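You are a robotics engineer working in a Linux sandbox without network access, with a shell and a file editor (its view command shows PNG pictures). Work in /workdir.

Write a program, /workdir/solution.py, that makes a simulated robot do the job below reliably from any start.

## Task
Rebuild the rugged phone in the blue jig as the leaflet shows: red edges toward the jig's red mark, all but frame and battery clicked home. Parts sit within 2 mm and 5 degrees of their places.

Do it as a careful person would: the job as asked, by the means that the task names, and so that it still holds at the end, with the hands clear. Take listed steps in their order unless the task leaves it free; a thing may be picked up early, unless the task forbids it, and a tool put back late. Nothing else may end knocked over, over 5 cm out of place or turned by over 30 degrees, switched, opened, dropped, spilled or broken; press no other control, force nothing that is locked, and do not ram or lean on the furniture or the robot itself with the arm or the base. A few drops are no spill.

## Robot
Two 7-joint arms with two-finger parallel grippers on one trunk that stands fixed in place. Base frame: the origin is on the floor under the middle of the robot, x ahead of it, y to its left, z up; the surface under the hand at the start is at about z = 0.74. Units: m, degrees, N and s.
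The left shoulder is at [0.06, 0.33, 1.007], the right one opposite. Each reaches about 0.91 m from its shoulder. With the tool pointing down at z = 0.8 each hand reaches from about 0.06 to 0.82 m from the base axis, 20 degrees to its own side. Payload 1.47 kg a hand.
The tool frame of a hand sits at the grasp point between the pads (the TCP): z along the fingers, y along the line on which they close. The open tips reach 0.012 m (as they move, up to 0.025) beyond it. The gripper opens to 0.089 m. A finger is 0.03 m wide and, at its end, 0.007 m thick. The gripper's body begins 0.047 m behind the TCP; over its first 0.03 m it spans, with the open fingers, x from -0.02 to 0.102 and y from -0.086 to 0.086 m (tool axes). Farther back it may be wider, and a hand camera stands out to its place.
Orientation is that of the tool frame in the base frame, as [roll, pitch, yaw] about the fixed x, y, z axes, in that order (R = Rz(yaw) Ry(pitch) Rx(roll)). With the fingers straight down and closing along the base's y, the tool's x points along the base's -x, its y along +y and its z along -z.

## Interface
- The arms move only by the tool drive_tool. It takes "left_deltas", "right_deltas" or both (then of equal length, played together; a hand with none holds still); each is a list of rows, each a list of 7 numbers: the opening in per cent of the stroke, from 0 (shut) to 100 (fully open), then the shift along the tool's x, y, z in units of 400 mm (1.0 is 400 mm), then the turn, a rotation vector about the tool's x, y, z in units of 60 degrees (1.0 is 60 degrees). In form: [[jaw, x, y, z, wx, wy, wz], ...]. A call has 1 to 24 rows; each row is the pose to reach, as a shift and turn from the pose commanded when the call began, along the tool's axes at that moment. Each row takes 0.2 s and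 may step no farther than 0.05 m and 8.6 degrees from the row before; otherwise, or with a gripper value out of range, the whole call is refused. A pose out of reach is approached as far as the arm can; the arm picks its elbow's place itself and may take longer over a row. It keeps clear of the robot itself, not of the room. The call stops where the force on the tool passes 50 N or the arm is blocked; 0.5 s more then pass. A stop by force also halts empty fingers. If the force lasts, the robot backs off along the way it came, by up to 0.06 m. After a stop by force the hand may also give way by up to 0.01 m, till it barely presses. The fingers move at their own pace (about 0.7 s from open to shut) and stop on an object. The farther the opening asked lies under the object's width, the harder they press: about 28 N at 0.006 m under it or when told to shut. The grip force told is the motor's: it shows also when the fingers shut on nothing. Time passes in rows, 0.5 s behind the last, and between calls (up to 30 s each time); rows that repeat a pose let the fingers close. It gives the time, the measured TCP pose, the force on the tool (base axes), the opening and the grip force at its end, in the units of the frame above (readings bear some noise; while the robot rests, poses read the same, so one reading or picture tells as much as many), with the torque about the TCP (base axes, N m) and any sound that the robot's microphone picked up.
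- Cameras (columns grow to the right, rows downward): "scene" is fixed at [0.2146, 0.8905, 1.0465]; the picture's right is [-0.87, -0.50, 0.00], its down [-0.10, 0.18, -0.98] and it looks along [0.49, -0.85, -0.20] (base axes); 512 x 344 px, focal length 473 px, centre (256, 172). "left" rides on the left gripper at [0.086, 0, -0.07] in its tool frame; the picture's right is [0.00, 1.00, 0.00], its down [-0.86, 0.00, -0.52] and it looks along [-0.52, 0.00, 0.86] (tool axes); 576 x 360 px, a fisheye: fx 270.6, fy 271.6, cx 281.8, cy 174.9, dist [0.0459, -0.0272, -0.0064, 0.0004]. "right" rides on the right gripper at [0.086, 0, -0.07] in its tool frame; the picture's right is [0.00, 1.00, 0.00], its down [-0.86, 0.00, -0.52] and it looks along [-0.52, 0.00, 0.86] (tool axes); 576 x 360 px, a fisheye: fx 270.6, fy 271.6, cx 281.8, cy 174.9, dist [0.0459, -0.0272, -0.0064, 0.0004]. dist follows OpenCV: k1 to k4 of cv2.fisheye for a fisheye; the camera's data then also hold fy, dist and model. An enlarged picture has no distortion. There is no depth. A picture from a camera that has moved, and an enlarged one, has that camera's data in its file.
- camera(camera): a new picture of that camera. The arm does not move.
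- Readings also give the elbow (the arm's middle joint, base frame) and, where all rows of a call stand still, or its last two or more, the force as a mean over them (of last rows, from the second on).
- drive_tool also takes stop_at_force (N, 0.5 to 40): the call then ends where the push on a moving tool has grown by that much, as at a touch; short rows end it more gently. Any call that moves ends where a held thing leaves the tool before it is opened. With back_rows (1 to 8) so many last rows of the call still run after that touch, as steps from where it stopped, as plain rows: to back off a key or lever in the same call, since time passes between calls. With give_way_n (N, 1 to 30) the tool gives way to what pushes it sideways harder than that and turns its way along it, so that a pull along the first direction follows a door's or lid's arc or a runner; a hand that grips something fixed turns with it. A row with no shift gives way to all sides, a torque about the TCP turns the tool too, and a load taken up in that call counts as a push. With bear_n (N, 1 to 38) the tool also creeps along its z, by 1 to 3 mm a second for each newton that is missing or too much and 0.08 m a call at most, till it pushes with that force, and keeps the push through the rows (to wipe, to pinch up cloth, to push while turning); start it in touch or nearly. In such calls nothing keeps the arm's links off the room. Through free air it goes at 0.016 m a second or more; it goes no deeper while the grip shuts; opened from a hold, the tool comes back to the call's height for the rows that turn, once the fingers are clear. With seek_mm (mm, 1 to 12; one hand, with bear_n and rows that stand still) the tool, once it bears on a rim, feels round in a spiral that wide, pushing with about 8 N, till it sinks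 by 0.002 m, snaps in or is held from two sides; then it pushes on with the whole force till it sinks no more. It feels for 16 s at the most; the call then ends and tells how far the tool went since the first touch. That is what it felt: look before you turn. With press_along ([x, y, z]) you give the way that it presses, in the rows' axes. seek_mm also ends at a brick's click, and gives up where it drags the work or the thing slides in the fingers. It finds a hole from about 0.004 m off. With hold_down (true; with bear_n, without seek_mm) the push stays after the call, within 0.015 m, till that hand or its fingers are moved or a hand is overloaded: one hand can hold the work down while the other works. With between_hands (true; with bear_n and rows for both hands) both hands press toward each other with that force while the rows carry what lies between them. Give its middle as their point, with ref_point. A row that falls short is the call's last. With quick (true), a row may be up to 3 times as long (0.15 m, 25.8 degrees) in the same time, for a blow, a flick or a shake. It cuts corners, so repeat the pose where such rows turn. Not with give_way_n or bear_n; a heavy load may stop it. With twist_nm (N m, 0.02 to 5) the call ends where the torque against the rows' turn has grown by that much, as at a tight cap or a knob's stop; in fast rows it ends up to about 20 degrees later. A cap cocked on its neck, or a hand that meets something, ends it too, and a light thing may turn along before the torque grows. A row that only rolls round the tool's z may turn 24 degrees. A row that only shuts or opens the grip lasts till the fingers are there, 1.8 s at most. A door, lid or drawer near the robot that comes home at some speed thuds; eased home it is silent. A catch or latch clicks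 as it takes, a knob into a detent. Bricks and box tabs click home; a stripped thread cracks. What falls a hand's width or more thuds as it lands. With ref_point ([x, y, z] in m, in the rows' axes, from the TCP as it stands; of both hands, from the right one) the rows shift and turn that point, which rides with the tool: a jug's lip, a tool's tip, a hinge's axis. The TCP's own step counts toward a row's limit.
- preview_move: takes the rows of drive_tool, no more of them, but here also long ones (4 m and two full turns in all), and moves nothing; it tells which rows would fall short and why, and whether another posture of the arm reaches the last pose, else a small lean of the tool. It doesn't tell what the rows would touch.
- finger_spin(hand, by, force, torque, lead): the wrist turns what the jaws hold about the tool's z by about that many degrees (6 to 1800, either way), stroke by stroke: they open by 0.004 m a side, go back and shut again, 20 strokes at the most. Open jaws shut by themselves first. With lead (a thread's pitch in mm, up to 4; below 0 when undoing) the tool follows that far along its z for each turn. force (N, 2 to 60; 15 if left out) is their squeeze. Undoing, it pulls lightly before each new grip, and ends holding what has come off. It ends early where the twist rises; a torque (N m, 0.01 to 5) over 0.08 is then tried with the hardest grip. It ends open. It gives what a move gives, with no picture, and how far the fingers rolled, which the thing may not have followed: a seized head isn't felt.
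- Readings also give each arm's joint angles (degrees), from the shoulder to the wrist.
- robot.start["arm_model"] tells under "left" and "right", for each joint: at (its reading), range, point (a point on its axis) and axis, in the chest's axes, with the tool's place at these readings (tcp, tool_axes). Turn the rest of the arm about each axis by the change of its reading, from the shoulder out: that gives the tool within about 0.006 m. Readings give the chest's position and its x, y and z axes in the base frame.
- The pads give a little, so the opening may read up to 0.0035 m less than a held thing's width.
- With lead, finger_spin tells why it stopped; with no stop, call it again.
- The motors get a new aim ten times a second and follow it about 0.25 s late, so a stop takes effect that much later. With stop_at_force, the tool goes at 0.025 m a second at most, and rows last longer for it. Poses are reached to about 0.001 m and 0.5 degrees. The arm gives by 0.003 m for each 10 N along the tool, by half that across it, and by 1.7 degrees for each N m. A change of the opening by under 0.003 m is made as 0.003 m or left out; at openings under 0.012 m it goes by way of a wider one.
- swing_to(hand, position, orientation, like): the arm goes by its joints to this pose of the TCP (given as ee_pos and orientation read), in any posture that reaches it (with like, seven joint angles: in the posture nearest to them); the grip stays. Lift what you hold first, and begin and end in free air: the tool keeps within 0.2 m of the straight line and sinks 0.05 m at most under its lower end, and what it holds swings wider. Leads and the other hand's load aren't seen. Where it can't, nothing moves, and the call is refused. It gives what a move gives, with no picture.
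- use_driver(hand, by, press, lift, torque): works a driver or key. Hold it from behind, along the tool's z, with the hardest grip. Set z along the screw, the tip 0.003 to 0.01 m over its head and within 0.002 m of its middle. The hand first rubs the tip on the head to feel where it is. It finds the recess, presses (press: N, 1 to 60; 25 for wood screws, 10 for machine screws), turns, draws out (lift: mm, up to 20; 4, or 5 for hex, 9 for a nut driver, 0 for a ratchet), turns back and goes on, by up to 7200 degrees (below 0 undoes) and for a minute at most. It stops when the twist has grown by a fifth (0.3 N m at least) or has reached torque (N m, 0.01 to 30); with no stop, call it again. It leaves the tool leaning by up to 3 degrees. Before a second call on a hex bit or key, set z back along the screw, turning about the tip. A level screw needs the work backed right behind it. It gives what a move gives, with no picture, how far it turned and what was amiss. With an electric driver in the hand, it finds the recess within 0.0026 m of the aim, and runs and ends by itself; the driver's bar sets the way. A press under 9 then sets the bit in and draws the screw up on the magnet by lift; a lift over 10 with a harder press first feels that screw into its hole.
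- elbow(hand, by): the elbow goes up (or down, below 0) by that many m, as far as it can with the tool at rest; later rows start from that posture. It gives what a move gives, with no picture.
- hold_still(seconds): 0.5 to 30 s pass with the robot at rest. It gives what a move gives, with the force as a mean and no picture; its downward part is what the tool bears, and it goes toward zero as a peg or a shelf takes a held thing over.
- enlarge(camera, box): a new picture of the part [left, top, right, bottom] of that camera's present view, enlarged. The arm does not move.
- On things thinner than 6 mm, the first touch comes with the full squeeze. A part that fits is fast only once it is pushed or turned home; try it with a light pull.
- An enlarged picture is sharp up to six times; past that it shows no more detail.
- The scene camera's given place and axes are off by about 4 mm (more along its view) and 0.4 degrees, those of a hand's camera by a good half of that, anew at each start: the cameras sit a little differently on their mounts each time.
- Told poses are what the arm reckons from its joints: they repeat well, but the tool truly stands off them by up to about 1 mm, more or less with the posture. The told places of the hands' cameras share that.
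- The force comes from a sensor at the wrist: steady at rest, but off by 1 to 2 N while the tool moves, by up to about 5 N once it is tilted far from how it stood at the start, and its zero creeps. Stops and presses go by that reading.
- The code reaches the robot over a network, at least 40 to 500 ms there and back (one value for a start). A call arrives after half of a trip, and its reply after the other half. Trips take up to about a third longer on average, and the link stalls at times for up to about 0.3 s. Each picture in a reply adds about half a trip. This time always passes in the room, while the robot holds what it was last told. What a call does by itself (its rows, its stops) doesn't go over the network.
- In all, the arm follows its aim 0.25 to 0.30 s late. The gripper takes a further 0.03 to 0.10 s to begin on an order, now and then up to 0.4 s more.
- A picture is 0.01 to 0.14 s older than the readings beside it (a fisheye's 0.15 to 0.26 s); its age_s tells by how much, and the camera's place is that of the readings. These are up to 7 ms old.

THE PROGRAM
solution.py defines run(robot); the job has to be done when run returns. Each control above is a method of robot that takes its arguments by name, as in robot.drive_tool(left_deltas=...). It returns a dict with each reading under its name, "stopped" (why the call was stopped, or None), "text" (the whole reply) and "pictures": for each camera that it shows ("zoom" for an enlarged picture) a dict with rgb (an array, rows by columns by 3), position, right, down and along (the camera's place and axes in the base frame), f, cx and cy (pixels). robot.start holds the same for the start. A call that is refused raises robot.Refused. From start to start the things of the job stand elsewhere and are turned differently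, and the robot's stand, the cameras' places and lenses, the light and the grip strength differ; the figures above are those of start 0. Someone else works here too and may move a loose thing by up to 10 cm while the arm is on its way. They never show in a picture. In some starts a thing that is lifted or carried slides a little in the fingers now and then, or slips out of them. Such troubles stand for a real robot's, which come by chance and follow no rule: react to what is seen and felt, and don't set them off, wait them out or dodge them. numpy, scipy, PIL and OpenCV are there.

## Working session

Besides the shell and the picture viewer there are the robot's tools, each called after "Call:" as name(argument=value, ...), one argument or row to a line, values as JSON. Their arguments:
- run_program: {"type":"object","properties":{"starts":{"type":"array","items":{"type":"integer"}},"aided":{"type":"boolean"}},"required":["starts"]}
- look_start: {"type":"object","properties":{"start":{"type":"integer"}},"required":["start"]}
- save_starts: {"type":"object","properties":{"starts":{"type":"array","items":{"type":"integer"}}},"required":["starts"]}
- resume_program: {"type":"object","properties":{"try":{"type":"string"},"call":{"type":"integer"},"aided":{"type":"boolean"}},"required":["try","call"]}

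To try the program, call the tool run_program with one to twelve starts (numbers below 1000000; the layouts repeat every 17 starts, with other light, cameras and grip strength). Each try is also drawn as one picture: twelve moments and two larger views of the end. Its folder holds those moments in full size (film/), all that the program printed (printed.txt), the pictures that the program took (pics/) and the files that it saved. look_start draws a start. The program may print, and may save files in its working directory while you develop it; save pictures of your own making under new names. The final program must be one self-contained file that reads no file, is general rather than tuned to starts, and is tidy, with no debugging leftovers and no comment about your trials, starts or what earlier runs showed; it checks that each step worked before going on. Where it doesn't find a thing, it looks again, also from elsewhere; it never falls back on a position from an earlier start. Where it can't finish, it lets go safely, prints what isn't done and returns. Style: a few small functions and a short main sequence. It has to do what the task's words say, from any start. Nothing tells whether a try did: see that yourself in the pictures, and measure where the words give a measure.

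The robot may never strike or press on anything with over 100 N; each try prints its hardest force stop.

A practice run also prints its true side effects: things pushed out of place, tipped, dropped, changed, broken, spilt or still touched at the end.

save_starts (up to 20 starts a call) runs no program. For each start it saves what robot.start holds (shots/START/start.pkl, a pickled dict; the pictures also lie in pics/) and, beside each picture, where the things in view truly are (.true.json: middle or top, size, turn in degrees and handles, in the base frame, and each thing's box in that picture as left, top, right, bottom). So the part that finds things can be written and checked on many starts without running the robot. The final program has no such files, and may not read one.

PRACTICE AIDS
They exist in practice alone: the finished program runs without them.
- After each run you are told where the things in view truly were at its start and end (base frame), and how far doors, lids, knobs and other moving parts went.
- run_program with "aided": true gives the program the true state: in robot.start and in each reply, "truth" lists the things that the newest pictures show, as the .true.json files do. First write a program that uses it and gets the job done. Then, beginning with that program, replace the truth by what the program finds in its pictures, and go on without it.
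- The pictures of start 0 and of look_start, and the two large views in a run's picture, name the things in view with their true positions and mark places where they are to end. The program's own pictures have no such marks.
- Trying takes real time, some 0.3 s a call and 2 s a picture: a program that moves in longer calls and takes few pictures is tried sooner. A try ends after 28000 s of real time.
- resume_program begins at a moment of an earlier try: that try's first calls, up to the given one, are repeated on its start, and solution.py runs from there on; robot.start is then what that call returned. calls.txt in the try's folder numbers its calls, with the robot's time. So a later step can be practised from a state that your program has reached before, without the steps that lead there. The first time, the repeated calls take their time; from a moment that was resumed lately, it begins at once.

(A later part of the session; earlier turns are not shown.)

View /tmp/a.png

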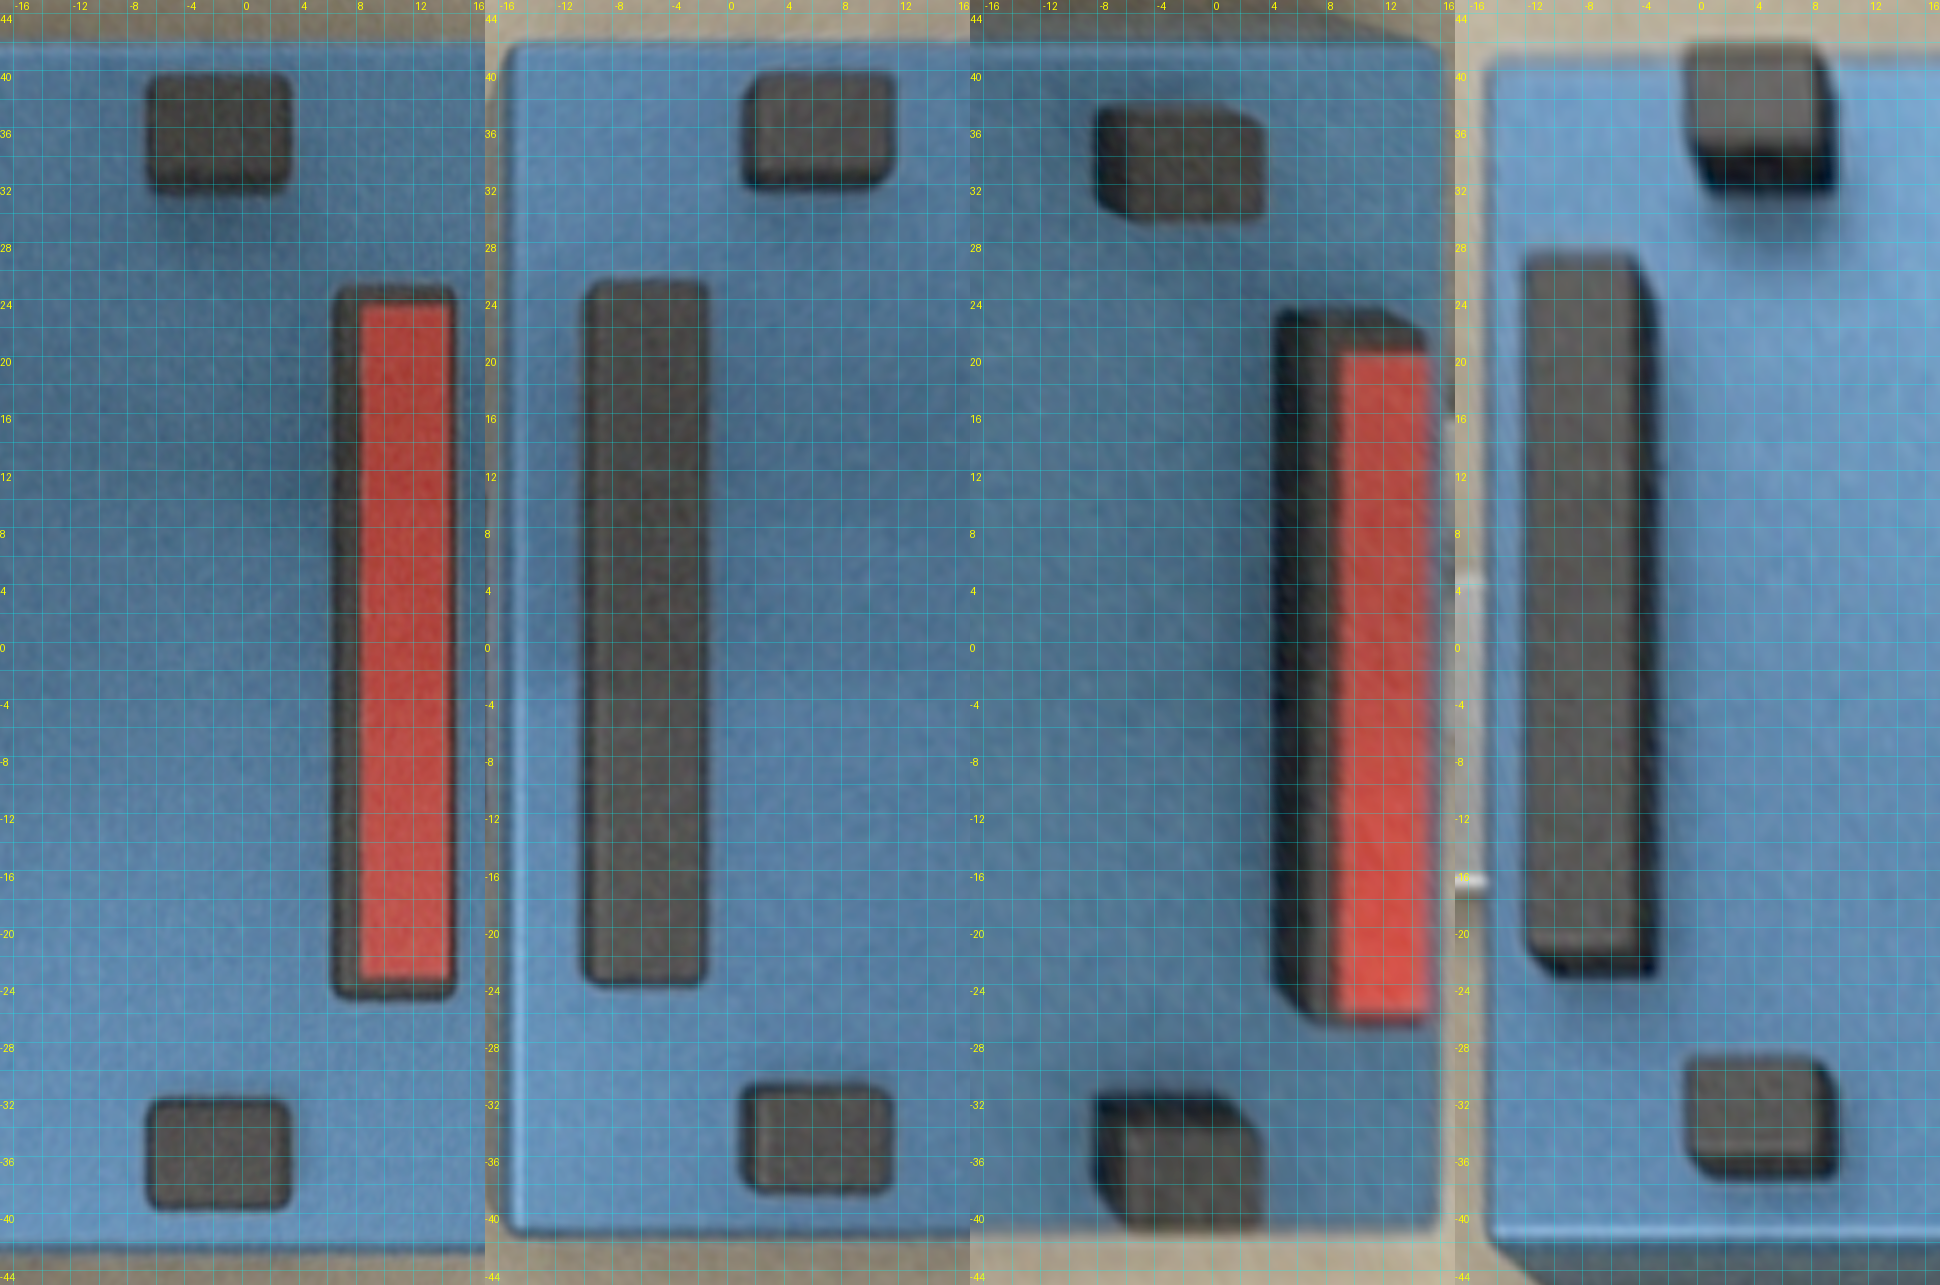

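View /tmp/b.png

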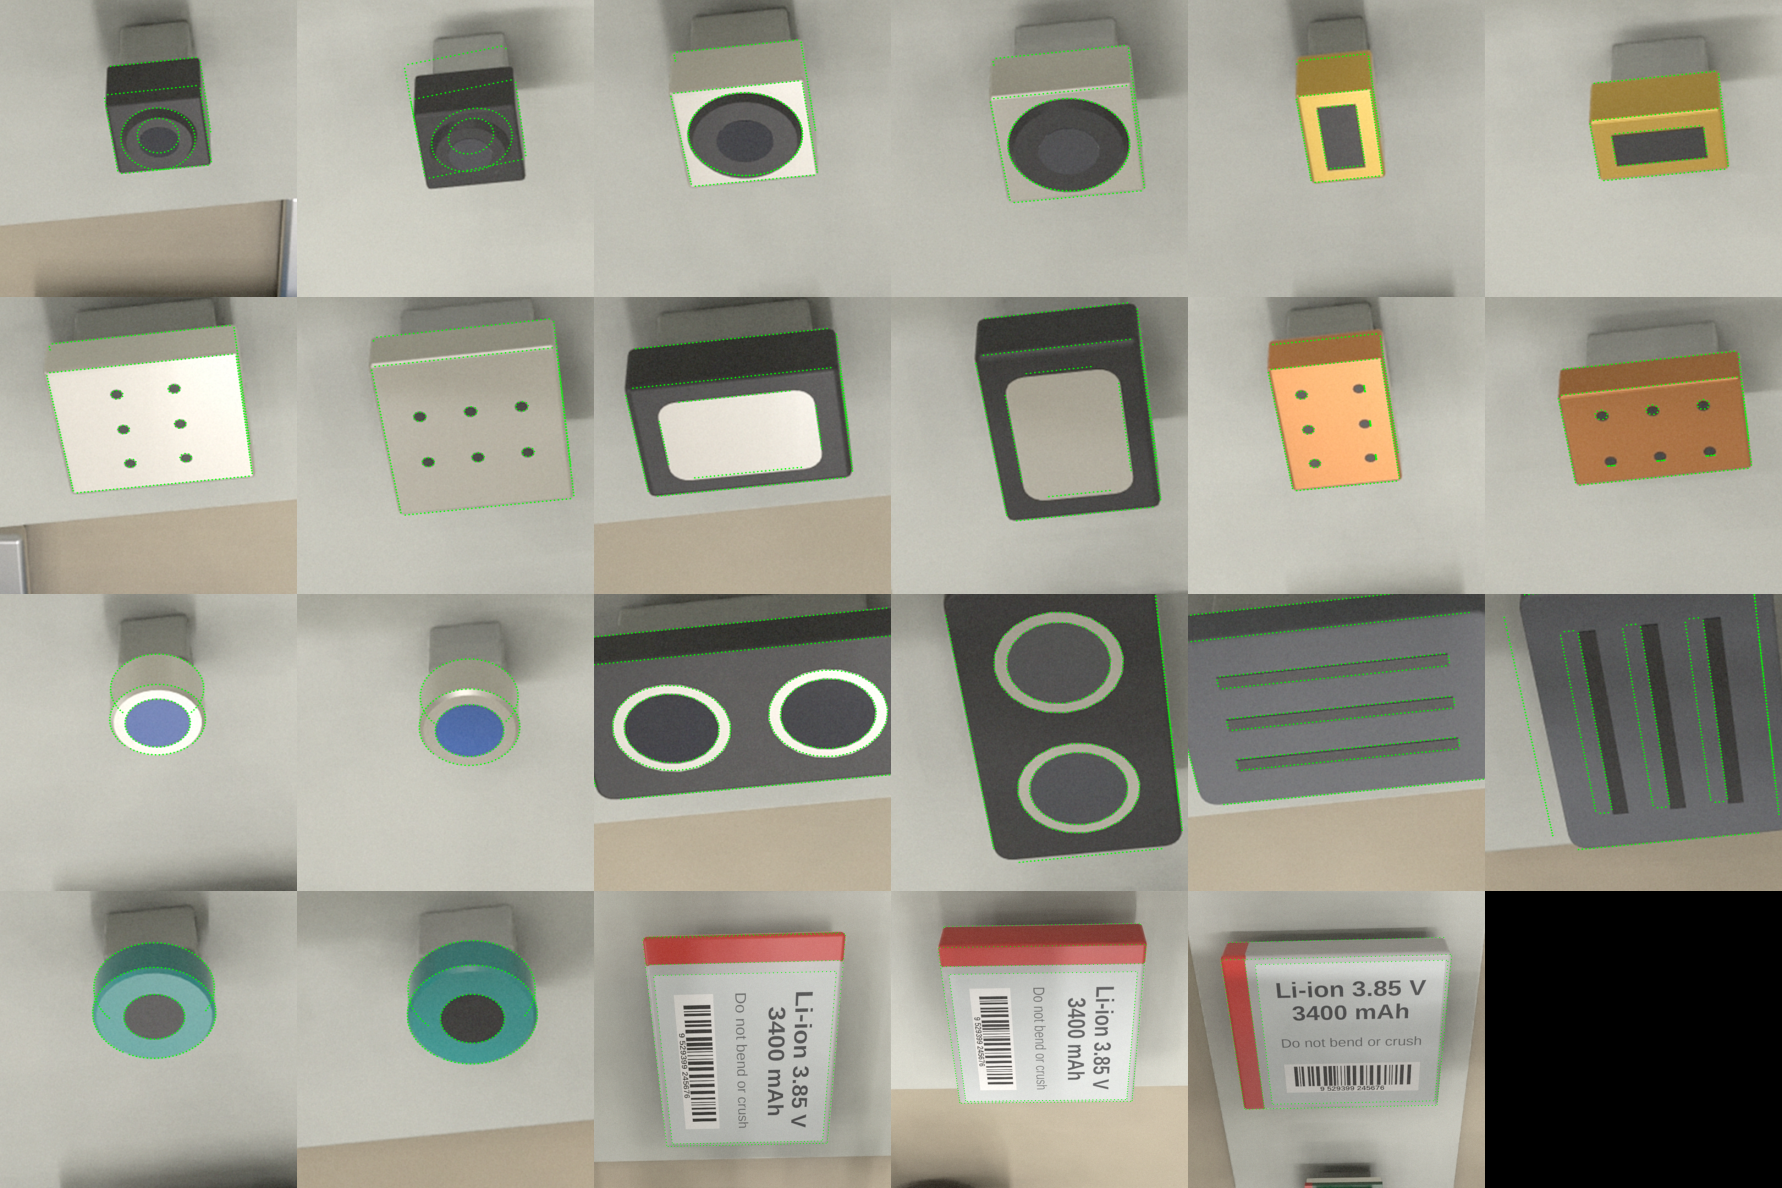

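```bash
cd /workdir; ls; ls dev; cat dev/base.py; cat dev/tk.py; cat dev/meas.py
```

```text
dev
pics
runs
shots
solution.py
start0
D13.pkl
D13c.pkl
ba.py
base.py
m1.py
m2.py
m3.py
m4.py
meas.py
mont.py
tk.py
import numpy as np, cv2, json
from scipy.spatial.transform import Rotation as Rot
from PIL import Image

def Rz(a): return Rot.from_euler('z',a,degrees=True).as_matrix()
DOWN=np.diag([-1.,1,-1])
def down(yaw=0,pitch=0):
    return Rot.from_euler('y',-pitch,degrees=True).as_matrix()@Rz(yaw)@DOWN
class Arm:
    def __init__(s,robot,hand):
        s.r=robot;s.h=hand;s.last=robot.start; s.yaw=0; s.tilt=0
        s.p,s.R=s.meas(); s.jaw=min(100,robot.start[hand+'_grip_width']/0.089*100)
    def meas(s):
        return np.array(s.last[s.h+'_ee_pos']),Rot.from_euler('xyz',s.last[s.h+'_orientation'],degrees=True).as_matrix()
    def go(s,p=None,yaw=None,tilt=None,jaw=None,step=0.04,hold=0,**kw):
        p=s.p if p is None else np.array(p,float)
        yaw=s.yaw if yaw is None else yaw; tilt=s.tilt if tilt is None else tilt
        jaw=s.jaw if jaw is None else jaw
        n=int(max(1,np.ceil(np.linalg.norm(p-s.p)/step),np.ceil(np.hypot(yaw-s.yaw,tilt-s.tilt)/7.5)))
        if n+hold>22:
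            s.go((p+s.p)/2,(yaw+s.yaw)/2,(tilt+s.tilt)/2,jaw,step,**kw)
            return s.go(p,yaw,tilt,jaw,step,hold,**kw)
        rows=[]
        for i in range(n+hold):
            a=min(1,(i+1)/n)
            d=s.R.T@(p-s.p)*a; w=Rot.from_matrix(s.R.T@down(s.yaw+a*(yaw-s.yaw),s.tilt+a*(tilt-s.tilt))).as_rotvec(degrees=True)
            rows.append([float(x) for x in (jaw,*(d/0.4),*(w/60))])
        s.last=s.r.drive_tool(**{s.h+'_deltas':rows},**kw)
        if 'out of reach' in s.last['text']: print('SHORT',p,yaw,[l for l in s.last['text'].split('\n') if 'out of reach' in l])
        s.jaw=jaw; s.yaw=yaw; s.tilt=tilt
        s.p,s.R=s.meas()
        return s.last
def save(pic,name): Image.fromarray(pic['rgb']).save(name)
CAM=np.array([0.086,0,-0.07])
def fish_px(pic,P):
    d=np.array(P)-pic['position']; x,y,z=d@pic['right'],d@pic['down'],d@pic['along']
    r=np.hypot(x,y); t=np.arctan2(r,z); k=pic['dist']; td=t*(1+k[0]*t**2+k[1]*t**4+k[2]*t**6+k[3]*t**8)
    return np.array([pic['cx']+pic['f']*td*x/max(r,1e-9),pic['cy']+pic['fy']*td*y/max(r,1e-9)])
def zoom_at(robot,arm,P,half=42):
    pic=dict(robot.start['pictures'][arm.h]); R=arm.R
    pic.update(position=arm.p+R@CAM,right=R@[0,1,0],down=R@[-0.857,0,-0.515],along=R@[-0.515,0,0.857])
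    u,v=fish_px(pic,P)
    return robot.enlarge(camera=arm.h,box=[int(max(0,u-half)),int(max(0,v-half)),int(min(576,u+half)),int(min(360,v+half))])['pictures']['zoom']
import numpy as np, cv2, pickle
from PIL import Image, ImageDraw
from scipy.spatial.transform import Rotation as Rot
def axes(p): return np.array([p['right'],p['down'],p['along']])
def proj(p,P):
    c=(np.asarray(P)-p['position'])@axes(p).T
    return np.stack([p['cx']+p['f']*c[...,0]/c[...,2],p['cy']+p['f']*c[...,1]/c[...,2]],-1)
def rect(p,c,yaw,size,res,off=-0.5):
    # local u to the right, v up
    w,h=int(size[0]/res),int(size[1]/res)
    u,v=np.meshgrid((np.arange(w)-(w-1)/2)*res,-(np.arange(h)-(h-1)/2)*res)
    a=np.radians(yaw)
    P=np.stack([c[0]+u*np.cos(a)-v*np.sin(a),c[1]+u*np.sin(a)+v*np.cos(a),c[2]+0*u],-1)
    q=(proj(p,P)+off).astype(np.float32)
    return cv2.remap(p['rgb'],q[...,0],q[...,1],cv2.INTER_CUBIC)
def mont(ims,cols,name='/tmp/a.png'):
    w=max(i.shape[1] for i in ims);h=max(i.shape[0] for i in ims)
    W=np.zeros((h*((len(ims)+cols-1)//cols),w*cols,3),np.uint8)
    for k,i in enumerate(ims): W[h*(k//cols):h*(k//cols)+i.shape[0],w*(k%cols):w*(k%cols)+i.shape[1]]=i
    Image.fromarray(W).save(name)
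def grid(im,res,step=5,lab=10):
    im=Image.fromarray(im); d=ImageDraw.Draw(im,'RGBA'); w,h=im.size; k=0.001/res
    for i in range(-200,201,step):
        x=(w-1)/2+i*k; y=(h-1)/2-i*k
        if 0<=x<w: d.line([(x,0),(x,h)],fill=(0,255,255,70)); 
        if 0<=y<h: d.line([(0,y),(w,y)],fill=(0,255,255,70))
        if i%lab==0: d.text((x+2,0),str(i),fill=(255,255,0)); d.text((0,y),str(i),fill=(255,255,0))
    return np.array(im)
def gam(im,g=0.7): return (255*(im/255.)**g).astype(np.uint8)
def merge(ims):
    o=ims[0].copy()
    for i in ims[1:]:
        m=o.max(2)<3; m=cv2.dilate(m.astype(np.uint8),np.ones((15,15)))>0; m&=i.max(2)>0; o[m]=i[m]
    return o
from tk import *
from scipy.optimize import least_squares
# primitive: [u,v,w,h,z,r]  (mm) ; r>=w/2 -> circle
def samples(pr,step=1.0):
    u,v,w,h,z,r=pr[:6]; sides=pr[6] if len(pr)>6 else 'ewns'
    if r>=w/2-1e-9 and w==h:
        n=max(8,int(np.pi*w/step)); a=np.arange(n)*2*np.pi/n
        return np.c_[np.cos(a),np.sin(a)]/2, np.c_[np.cos(a),np.sin(a)]
    S=[];N=[]
    for s,(nx,ny) in zip('ewns',((1,0),(-1,0),(0,1),(0,-1))):
        if s not in sides: continue
        L=h if nx else w; m=max(0.1,L/2-r-0.4); n=max(2,int(2*m/step)+1); t=np.linspace(-m,m,n)/L
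        S.append(np.c_[nx/2+0*t,t] if nx else np.c_[t,ny/2+0*t]); N.append(np.tile([nx,ny],(n,1)))
    return np.vstack(S),np.vstack(N).astype(float)
def T(x):
    M=np.eye(4); M[:3,:3]=Rot.from_euler('xyz',x[3:6],degrees=True).as_matrix(); M[:3,3]=np.array(x[:3])/1000; return M
def ap(M,P): return P@M[:3,:3].T+M[:3,3]
def blocked(c,P,boxes):
    out=np.zeros(len(P),bool)
    for b in boxes:
        lo=np.array([b[0]-b[2]/2,b[1]-b[3]/2,b[4]])+0.05; hi=np.array([b[0]+b[2]/2,b[1]+b[3]/2,b[5]])-0.05
        d=c-P; t1=(lo-P)/d; t2=(hi-P)/d
        out|=np.minimum(t1,t2).max(1).clip(0)<np.maximum(t1,t2).min(1).clip(None,1)
    return out
def edges(im,q,n,W):
    t=np.c_[-n[:,1],n[:,0]]; s=np.arange(-W-1.5,W+1.6,0.5)
    G=q[:,None,None]+n[:,None,None]*s[None,:,None,None]+t[:,None,None]*np.array([-2,-1,0,1,2.])[None,None,:,None]
    G=(G-0.5).astype(np.float32).reshape(len(q),-1,2)
    v=cv2.remap(im,G[...,0],G[...,1],cv2.INTER_CUBIC).reshape(len(q),len(s),5,3).mean(2)
    g=np.linalg.norm(v[:,2:]-v[:,:-2],axis=2); s=s[1:-1]
    pk=(g[:,1:-1]>=g[:,:-2])&(g[:,1:-1]>g[:,2:]); sc=g[:,1:-1]*pk*np.exp(-0.5*(s[1:-1]/(0.7*W))**2)
    k=sc.argmax(1)+1; i=np.arange(len(q)); a,b,c=g[i,k-1],g[i,k],g[i,k+1]
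    return s[k]+0.25*(a-c)/np.minimum(a-2*b+c,-1e-6), b*(sc.max(1)>0)
def solve(views,pose,prims,free,boxes=(),Ws=(8,5,3,2,2),step=1.0,sig=(1,1,1,0.15,0.15,0.2),show=None,res=0.0001,size=None):
    names=list(prims); S={k:samples(prims[k],step) for k in names}
    idx=[(k,'uvwhz'.index(c)) for k in names for c in free.get(k,'')]
    val={k:np.array(prims[k][:5],float) for k in names}
    ims=[cv2.GaussianBlur(v['rgb'].astype(np.float32),(0,0),0.8) for v in views]
    x=np.r_[pose,np.zeros(6*len(views)),[val[k][j] for k,j in idx]]; x0=x.copy()
    def pts(x):
        V={k:val[k].copy() for k in names}
        for (k,j),a in zip(idx,x[6+6*len(views):]):
            V[k][j]=a
            if j==2 and prims[k][5]>=prims[k][2]/2: V[k][3]=a
        return np.vstack([np.c_[V[k][:2]+S[k][0]*V[k][2:4],np.full(len(S[k][0]),V[k][4])] for k in names]),V
    N=np.vstack([np.c_[S[k][1],np.zeros(len(S[k][1]))] for k in names]); own=np.concatenate([[k]*len(S[k][1]) for k in names])
    Ms=lambda x:[T(x[:6]+x[6+6*i:12+6*i]) for i in range(len(views))]
    for W in Ws:
        P,_=pts(x); obs=[]
        for v,im,M in zip(views,ims,Ms(x)):
            q=proj(v,ap(M,P/1000)); t=proj(v,ap(M,(P+0.01*np.cross([0,0,1],N))/1000))-q; n=np.c_[t[:,1],-t[:,0]]; n/=np.linalg.norm(n,axis=1)[:,None]
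            ok=(q.min(1)>W+4)&(q.max(1)<572-W)&~blocked(ap(np.linalg.inv(M),v['position'])*1000,P,boxes)
            d,g=edges(im,q,n,W); ok&=g>2.5
            obs.append((ok,(q+n*d[:,None])[ok],n[ok],np.clip(g[ok]/10,0,1)))
        def f(x):
            P,_=pts(x)
            return np.concatenate([((proj(v,ap(M,P[ok]/1000))-e)*n).sum(1)*w for v,M,(ok,e,n,w) in zip(views,Ms(x),obs)]+[(x[6:6+6*len(views)].reshape(-1,6)/sig).ravel()*0.6,(x-x0)[6+6*len(views):]*0.3,x[3:5]*1.5])
        r=least_squares(f,x,loss='cauchy',f_scale=max(0.5,W/4),x_scale='jac',max_nfev=15); x=r.x
    P,V=pts(x)
    print('pose',x[:6].round(2)); print(' view offs',[list(map(float,a.round(2))) for a in x[6:6+6*len(views)].reshape(-1,6)[:,:3]])
    e=r.fun[:sum(o[0].sum() for o in obs)]; ow=np.concatenate([own[o[0]] for o in obs])
    for k in names: print(' ',k,V[k].round(2),'n',(ow==k).sum(),'mad %.2f'%np.median(abs(e[ow==k])) if (ow==k).any() else '')
    out=[]
    for v,M in zip(views,Ms(x)):
        im=cv2.resize(gam(v['rgb']),None,fx=1.5,fy=1.5,interpolation=cv2.INTER_CUBIC)
        vis=~blocked(ap(np.linalg.inv(M),v['position'])*1000,P,boxes)
        for q in proj(v,ap(M,P[vis]/1000))*1.5-0.5: cv2.circle(im,tuple(int(a*16) for a in q),14,(0,255,0),-1,cv2.LINE_AA,4)
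        out.append(im)
    return x,V,out,Ms(x)
```

View /workdir/start0/pics/000_left.png

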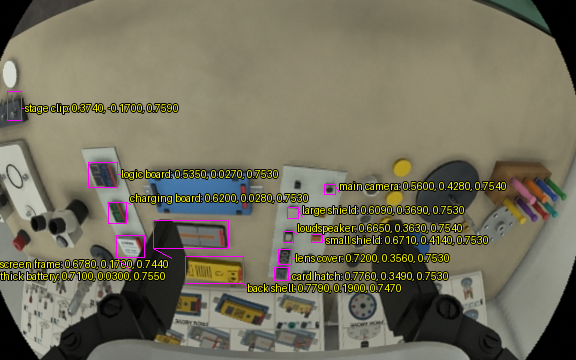

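View /workdir/start0/pics/000_scene.png

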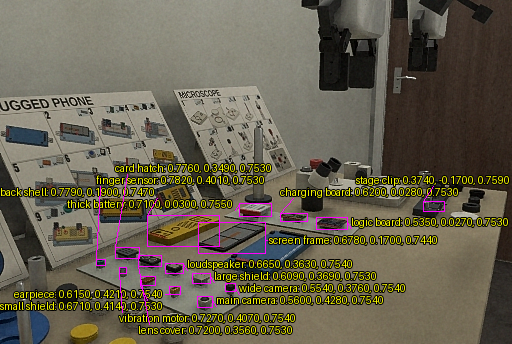

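```bash
cd /workdir/dev; cat m1.py m2.py | head -120; cat ../solution.py | head -60; python -c "
import json
d=json.load(open('../shots/13/pics/000_left.true.json'));
print(json.dumps(d)[:3500])"; ls ../shots/13/pics ../runs
```

```text
from meas import *
D=pickle.load(open('D13c.pkl','rb'))
def sock(n,u,v,w,h,z=1.6): return {n+'_in':[u,v,w+0.6,h+0.6,0,w if w==h==10 and n=='mot' else 0],n+'_out':[u,v,w+3,h+3,z,w if n=='mot' else 0]}
def walls(u,v,w,h,z=1.2):
    return [(u+s*(w/2+0.9),v,1.2,h+3,0,z) for s in (1,-1)]+[(u,v+s*(h/2+0.9),w+3,1.2,0,z) for s in (1,-1)]
so={'main':(13.2,-14.2,14,14),'wide':(13.2,2.5,10,10),'ear':(13.2,16.9,13,8),'ls':(-12,-11.2,18,20),'ss':(-12,14.9,18,12)}
pr={'top':[0,0,48,50,0,0],'red':[22.75,0,2.5,50,0,0,'w'],'bot':[0,0,48,50,-1.6,0],'chip1':[-12,-11.2,10,14,0,0],'chip2':[-12,14.9,10,6,0,0]}
bx=[(0,0,48,50,-1.6,0)]
for k,s in so.items(): pr.update(sock(k,*s)); bx+=walls(*s)
fr={k:'uvwh' for k in pr}; fr.update({k:'uvwhz' for k in pr if 'out' in k or 'chip' in k}); fr.update(top='',red='u',bot='z')
x,V,o,M=solve(D[32:35],[441.5,30.5,754,0,0,91.3],pr,fr,bx)
so={'spk':(0,-11,16,22),'mot':(0,14.1,10,10)}
pr={'top':[0,0,26,50,0,0],'red':[11.75,0,2.5,50,0,0,'w'],'bot':[0,0,26,50,-1.6,0],'gold':[-10.5,4.2,4.5,4.5,1.5,0]}
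bx=[(0,0,26,50,-1.6,0)]
for k,s in so.items(): pr.update(sock(k,*s)); bx+=walls(*s)
fr={k:'uvwh' for k in pr}; fr.update({k:'uvwhz' for k in pr if 'out' in k or 'gold' in k}); fr.update(top='',red='u',bot='z')
x,V,o2,M=solve(D[29:32],[526.4,32.6,754,0,0,91.3],pr,fr,bx)
mont([o[1][100:760],o[2][100:760],o2[1][200:700],o2[2][100:760]],2)
from meas import *
D=pickle.load(open('D13c.pkl','rb'))
def sock(n,u,v,w,h,rd=False,z=1.5): return {n+'_in':[u,v,w+0.6,h+0.6,0,w if rd else 0],n+'_out':[u,v,w+3.1,h+3.1,z,w if rd else 0],n+'_foot':[u,v,w+3.1,h+3.1,0,w if rd else 0]}
def walls(u,v,w,h,z=1.2):
    return [(u+s*(w/2+0.925),v,1.25,h+3.1,0,z) for s in (1,-1)]+[(u,v+s*(h/2+0.925),w+3.1,1.25,0,z) for s in (1,-1)]
def same(ids):
    return [D[i] for i in ids]
print('SHELL')
pr={'top':[0,0,148,60,0,7],'bot':[0,0,148,60,-13,7],'red':[71.3,0,4.2,44,0,0],'g1':[-46,7.5,14,11,0,0],'g2':[-46,-7.5,14,11,0,0],'h1':[57,2.5,7.6,7.6,0,9],'h2':[57,-14,11.6,11.6,0,9]}
for i in range(6): pr['s%d'%i]=[-23.3+6*i,0,2.6,40,0,0]
bx=[(0,0,148,60,-13,0)]
pr.update(sock('hatch',-46,0,24,34)); pr.update(sock('lens',57,-6,20,36)); pr.update(sock('sens',25.5,0,13,13,True)); bx+=walls(-46,0,24,34)+walls(57,-6,20,36)
fr={k:'uvwh' for k in pr}; fr.update({k:'uvwhz' for k in pr if 'out' in k}); fr.update(top='',bot='z')
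x,V,o,M=solve(D[17:26],[731.6,201,752,0,0,88],pr,fr,bx,Ws=(16,12,8,5,3,2,2),step=1.5)
print('FRAME')
pr={'top':[0,0,148,60,0,7],'bot':[0,0,148,60,-4,7],'red':[66.5,0,8,44.5,0,0,'wns'],'floor':[0,0,137.5,50.6,0,0,'ns'],'or':[15,0.8,70.5,8,0,0]}
bx=[(0,0,148,60,-4,0)]
for k,u in (('r1',-70),('r2',-41),('r3',19),('r4',70)):
    pr[k]=[u,0,2,54,3.5,0,'ew']; pr[k+'f']=[u,0,2,50,0,0,'ew']; bx.append((u,0,2,54,0,3.2))
fr={k:'uvwh' for k in pr}; fr.update({k:'uw' for k in pr if k[0]=='r' and k!='red'}); fr.update({k:'uwz' for k in ('r1','r2','r3','r4')}); fr.update(top='z',bot='z',floor='vh',red='uvh')
x,V,o2,M=solve(D[8:17],[636,183.4,744,0,0,87],pr,fr,bx,Ws=(16,12,8,5,3,2,2),step=1.5)
mont([o[6],o[8],o2[6],o2[0]],2)
import numpy as np, cv2, json
from scipy.spatial.transform import Rotation as Rot
from PIL import Image

def Rz(a): return Rot.from_euler('z',a,degrees=True).as_matrix()
DOWN=np.diag([-1.,1,-1])
def down(yaw=0,pitch=0):
    return Rot.from_euler('y',-pitch,degrees=True).as_matrix()@Rz(yaw)@DOWN
class Arm:
    def __init__(s,robot,hand):
        s.r=robot;s.h=hand;s.last=robot.start; s.yaw=0; s.tilt=0
        s.p,s.R=s.meas(); s.jaw=min(100,robot.start[hand+'_grip_width']/0.089*100)
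    def meas(s):
        return np.array(s.last[s.h+'_ee_pos']),Rot.from_euler('xyz',s.last[s.h+'_orientation'],degrees=True).as_matrix()
    def go(s,p=None,yaw=None,tilt=None,jaw=None,step=0.04,hold=0,**kw):
        p=s.p if p is None else np.array(p,float)
        yaw=s.yaw if yaw is None else yaw; tilt=s.tilt if tilt is None else tilt
        jaw=s.jaw if jaw is None else jaw
        n=int(max(1,np.ceil(np.linalg.norm(p-s.p)/step),np.ceil(np.hypot(yaw-s.yaw,tilt-s.tilt)/7.5)))
        if n+hold>22:
            s.go((p+s.p)/2,(yaw+s.yaw)/2,(tilt+s.tilt)/2,jaw,step,**kw)
            return s.go(p,yaw,tilt,jaw,step,hold,**kw)
        rows=[]
        for i in range(n+hold):
            a=min(1,(i+1)/n)
            d=s.R.T@(p-s.p)*a; w=Rot.from_matrix(s.R.T@down(s.yaw+a*(yaw-s.yaw),s.tilt+a*(tilt-s.tilt))).as_rotvec(degrees=True)
            rows.append([float(x) for x in (jaw,*(d/0.4),*(w/60))])
        s.last=s.r.drive_tool(**{s.h+'_deltas':rows},**kw)
        if 'out of reach' in s.last['text']: print('SHORT',p,yaw,[l for l in s.last['text'].split('\n') if 'out of reach' in l])
        s.jaw=jaw; s.yaw=yaw; s.tilt=tilt
        s.p,s.R=s.meas()
        return s.last
def save(pic,name): Image.fromarray(pic['rgb']).save(name)
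CAM=np.array([0.086,0,-0.07])
def fish_px(pic,P):
    d=np.array(P)-pic['position']; x,y,z=d@pic['right'],d@pic['down'],d@pic['along']
    r=np.hypot(x,y); t=np.arctan2(r,z); k=pic['dist']; td=t*(1+k[0]*t**2+k[1]*t**4+k[2]*t**6+k[3]*t**8)
    return np.array([pic['cx']+pic['f']*td*x/max(r,1e-9),pic['cy']+pic['fy']*td*y/max(r,1e-9)])
def zoom_at(robot,arm,P,half=42):
    pic=dict(robot.start['pictures'][arm.h]); R=arm.R
    pic.update(position=arm.p+R@CAM,right=R@[0,1,0],down=R@[-0.857,0,-0.515],along=R@[-0.515,0,0.857])
    u,v=fish_px(pic,P)
    return robot.enlarge(camera=arm.h,box=[int(max(0,u-half)),int(max(0,v-half)),int(min(576,u+half)),int(min(360,v+half))])['pictures']['zoom']
def run(robot):
    L=Arm(robot,'left'); Rr=Arm(robot,'right')
    Rr.go([0.3,-0.3,1.06])
    L.go([0.57,0.2,0.85],-90,hold=5)
    p0=L.p.copy(); R0=L.R.copy(); cmd=np.zeros(3)
    def rep(tag,r):
        p=np.array(r['left_ee_pos']); R=Rot.from_euler('xyz',r['left_orientation'],degrees=True).as_matrix()
        print(tag,'cmd',(cmd*1000).round(1),'err',((p-p0-cmd)*1000).round(1),Rot.from_matrix(R@R0.T).as_rotvec(degrees=True).round(1),r['left_joint angles'],r['clock'])
    def mv(d,n=1,hold=2,**kw):
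        nonlocal cmd
        d=np.array(d)/1000; cmd=cmd+d
        t=down(-90).T@d/0.4
        r=robot.drive_tool(left_deltas=[[100,*map(float,t*min(1,(i+1)/n)),0,0,0] for i in range(n+hold)],**kw); rep('mv',r)
    for k in range(3): rep('hold',robot.hold_still(seconds=1))
    for k in range(2): mv([0,0,0])
    for k in range(8): mv([0.2,0,0])
    for k in range(8): mv([-0.2,0,0])
{"time_s": 0.0, "things": [{"name": "screen frame", "centre": [0.636, 0.182, 0.744], "size": [0.148, 0.06, 0.008], "yaw": -93.0, "tilt": 0, "foot_top_z": [0.74, 0.748], "box": [106, 220, 158, 249]}, {"name": "thick battery", "centre": [0.616, 0.034, 0.755], "size": [0.056, 0.05, 0.009], "yaw": -89.0, "tilt": 0, "foot_top_z": [0.751, 0.76], "box": [64, 215, 93, 239]}, {"name": "logic board", "centre": [0.441, 0.03, 0.753], "size": [0.048, 0.05, 0.005], "yaw": -89.0, "tilt": 0, "foot_top_z": [0.751, 0.756], "box": [33, 137, 60, 165]}, {"name": "charging board", "centre": [0.526, 0.032, 0.753], "size": [0.026, 0.05, 0.005], "yaw": -89.0, "tilt": 0, "foot_top_z": [0.751, 0.756], "box": [53, 179, 71, 202]}, {"name": "main camera", "centre": [0.491, 0.395, 0.754], "size": [0.014, 0.014, 0.006], "yaw": -83.0, "tilt": 0, "foot_top_z": [0.751, 0.757], "box": [232, 170, 245, 181]}, {"name": "wide camera", "centre": [0.497, 0.344, 0.754], "size": [0.01, 0.01, 0.006], "yaw": -83.0, "tilt": 0, "foot_top_z": [0.751, 0.757], "box": [201, 175, 210, 184]}, {"name": "earpiece", "centre": [0.546, 0.403, 0.754], "size": [0.013, 0.008, 0.006], "yaw": -83.0, "tilt": 0, "foot_top_z": [0.751, 0.757], "box": [241, 203, 251, 209]}, {"name": "large shield", "centre": [0.553, 0.351, 0.753], "size": [0.018, 0.02, 0.004], "yaw": -83.0, "tilt": 0, "foot_top_z": [0.751, 0.755], "box": [208, 203, 221, 214]}, {"name": "small shield",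 "centre": [0.602, 0.41, 0.753], "size": [0.018, 0.012, 0.004], "yaw": -83.0, "tilt": 0, "foot_top_z": [0.751, 0.755], "box": [246, 228, 259, 236]}, {"name": "loudspeaker", "centre": [0.609, 0.358, 0.754], "size": [0.016, 0.022, 0.006], "yaw": -83.0, "tilt": 0, "foot_top_z": [0.751, 0.757], "box": [217, 228, 229, 240]}, {"name": "vibration motor", "centre": [0.657, 0.417, 0.754], "size": [0.01, 0.01, 0.005], "yaw": -83.0, "tilt": 0, "foot_top_z": [0.751, 0.756]}, {"name": "back shell", "centre": [0.732, 0.2, 0.747], "size": [0.148, 0.06, 0.015], "yaw": -92.0, "tilt": 0, "foot_top_z": [0.74, 0.755], "box": [126, 255, 197, 285]}, {"name": "lens cover", "centre": [0.664, 0.365, 0.753], "size": [0.02, 0.036, 0.004], "yaw": -83.0, "tilt": 0, "foot_top_z": [0.751, 0.755], "box": [224, 247, 239, 263]}, {"name": "finger sensor", "centre": [0.713, 0.424, 0.753], "size": [0.013, 0.013, 0.005], "yaw": -83.0, "tilt": 0, "foot_top_z": [0.751, 0.756]}, {"name": "card hatch", "centre": [0.72, 0.372, 0.753], "size": [0.024, 0.034, 0.004], "yaw": -83.0, "tilt": 0, "foot_top_z": [0.751, 0.755], "box": [230, 267, 245, 280]}, {"name": "microscope head", "centre": [0.564, -0.085, 0.8], "size": [0.096, 0.09, 0.119], "yaw": -90.0, "tilt": 0, "foot_top_z": [0.74, 0.859], "box": [-6, 192, 52, 248]}]}
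../runs:
002_start1
003_start0
004_start8
005_start0
006_start0
007_start13
008_start13

../shots/13/pics:
000_left.json
000_left.png
000_left.true.json
000_right.json
000_right.png
000_right.true.json
000_scene.json
000_scene.png
000_scene.true.json
```

```bash
cd /workdir/dev; python -c "
from tk import *
D=pickle.load(open('D13c.pkl','rb'))
print(type(D),len(D)); print(D[0].keys() if hasattr(D[0],'keys') else D[0][1].keys())
"
```

```text
<class 'list'> 65
dict_keys(['position', 'right', 'down', 'along', 'f', 'cx', 'cy', 'age_s', 'rgb', 'tag', 'joints'])
```

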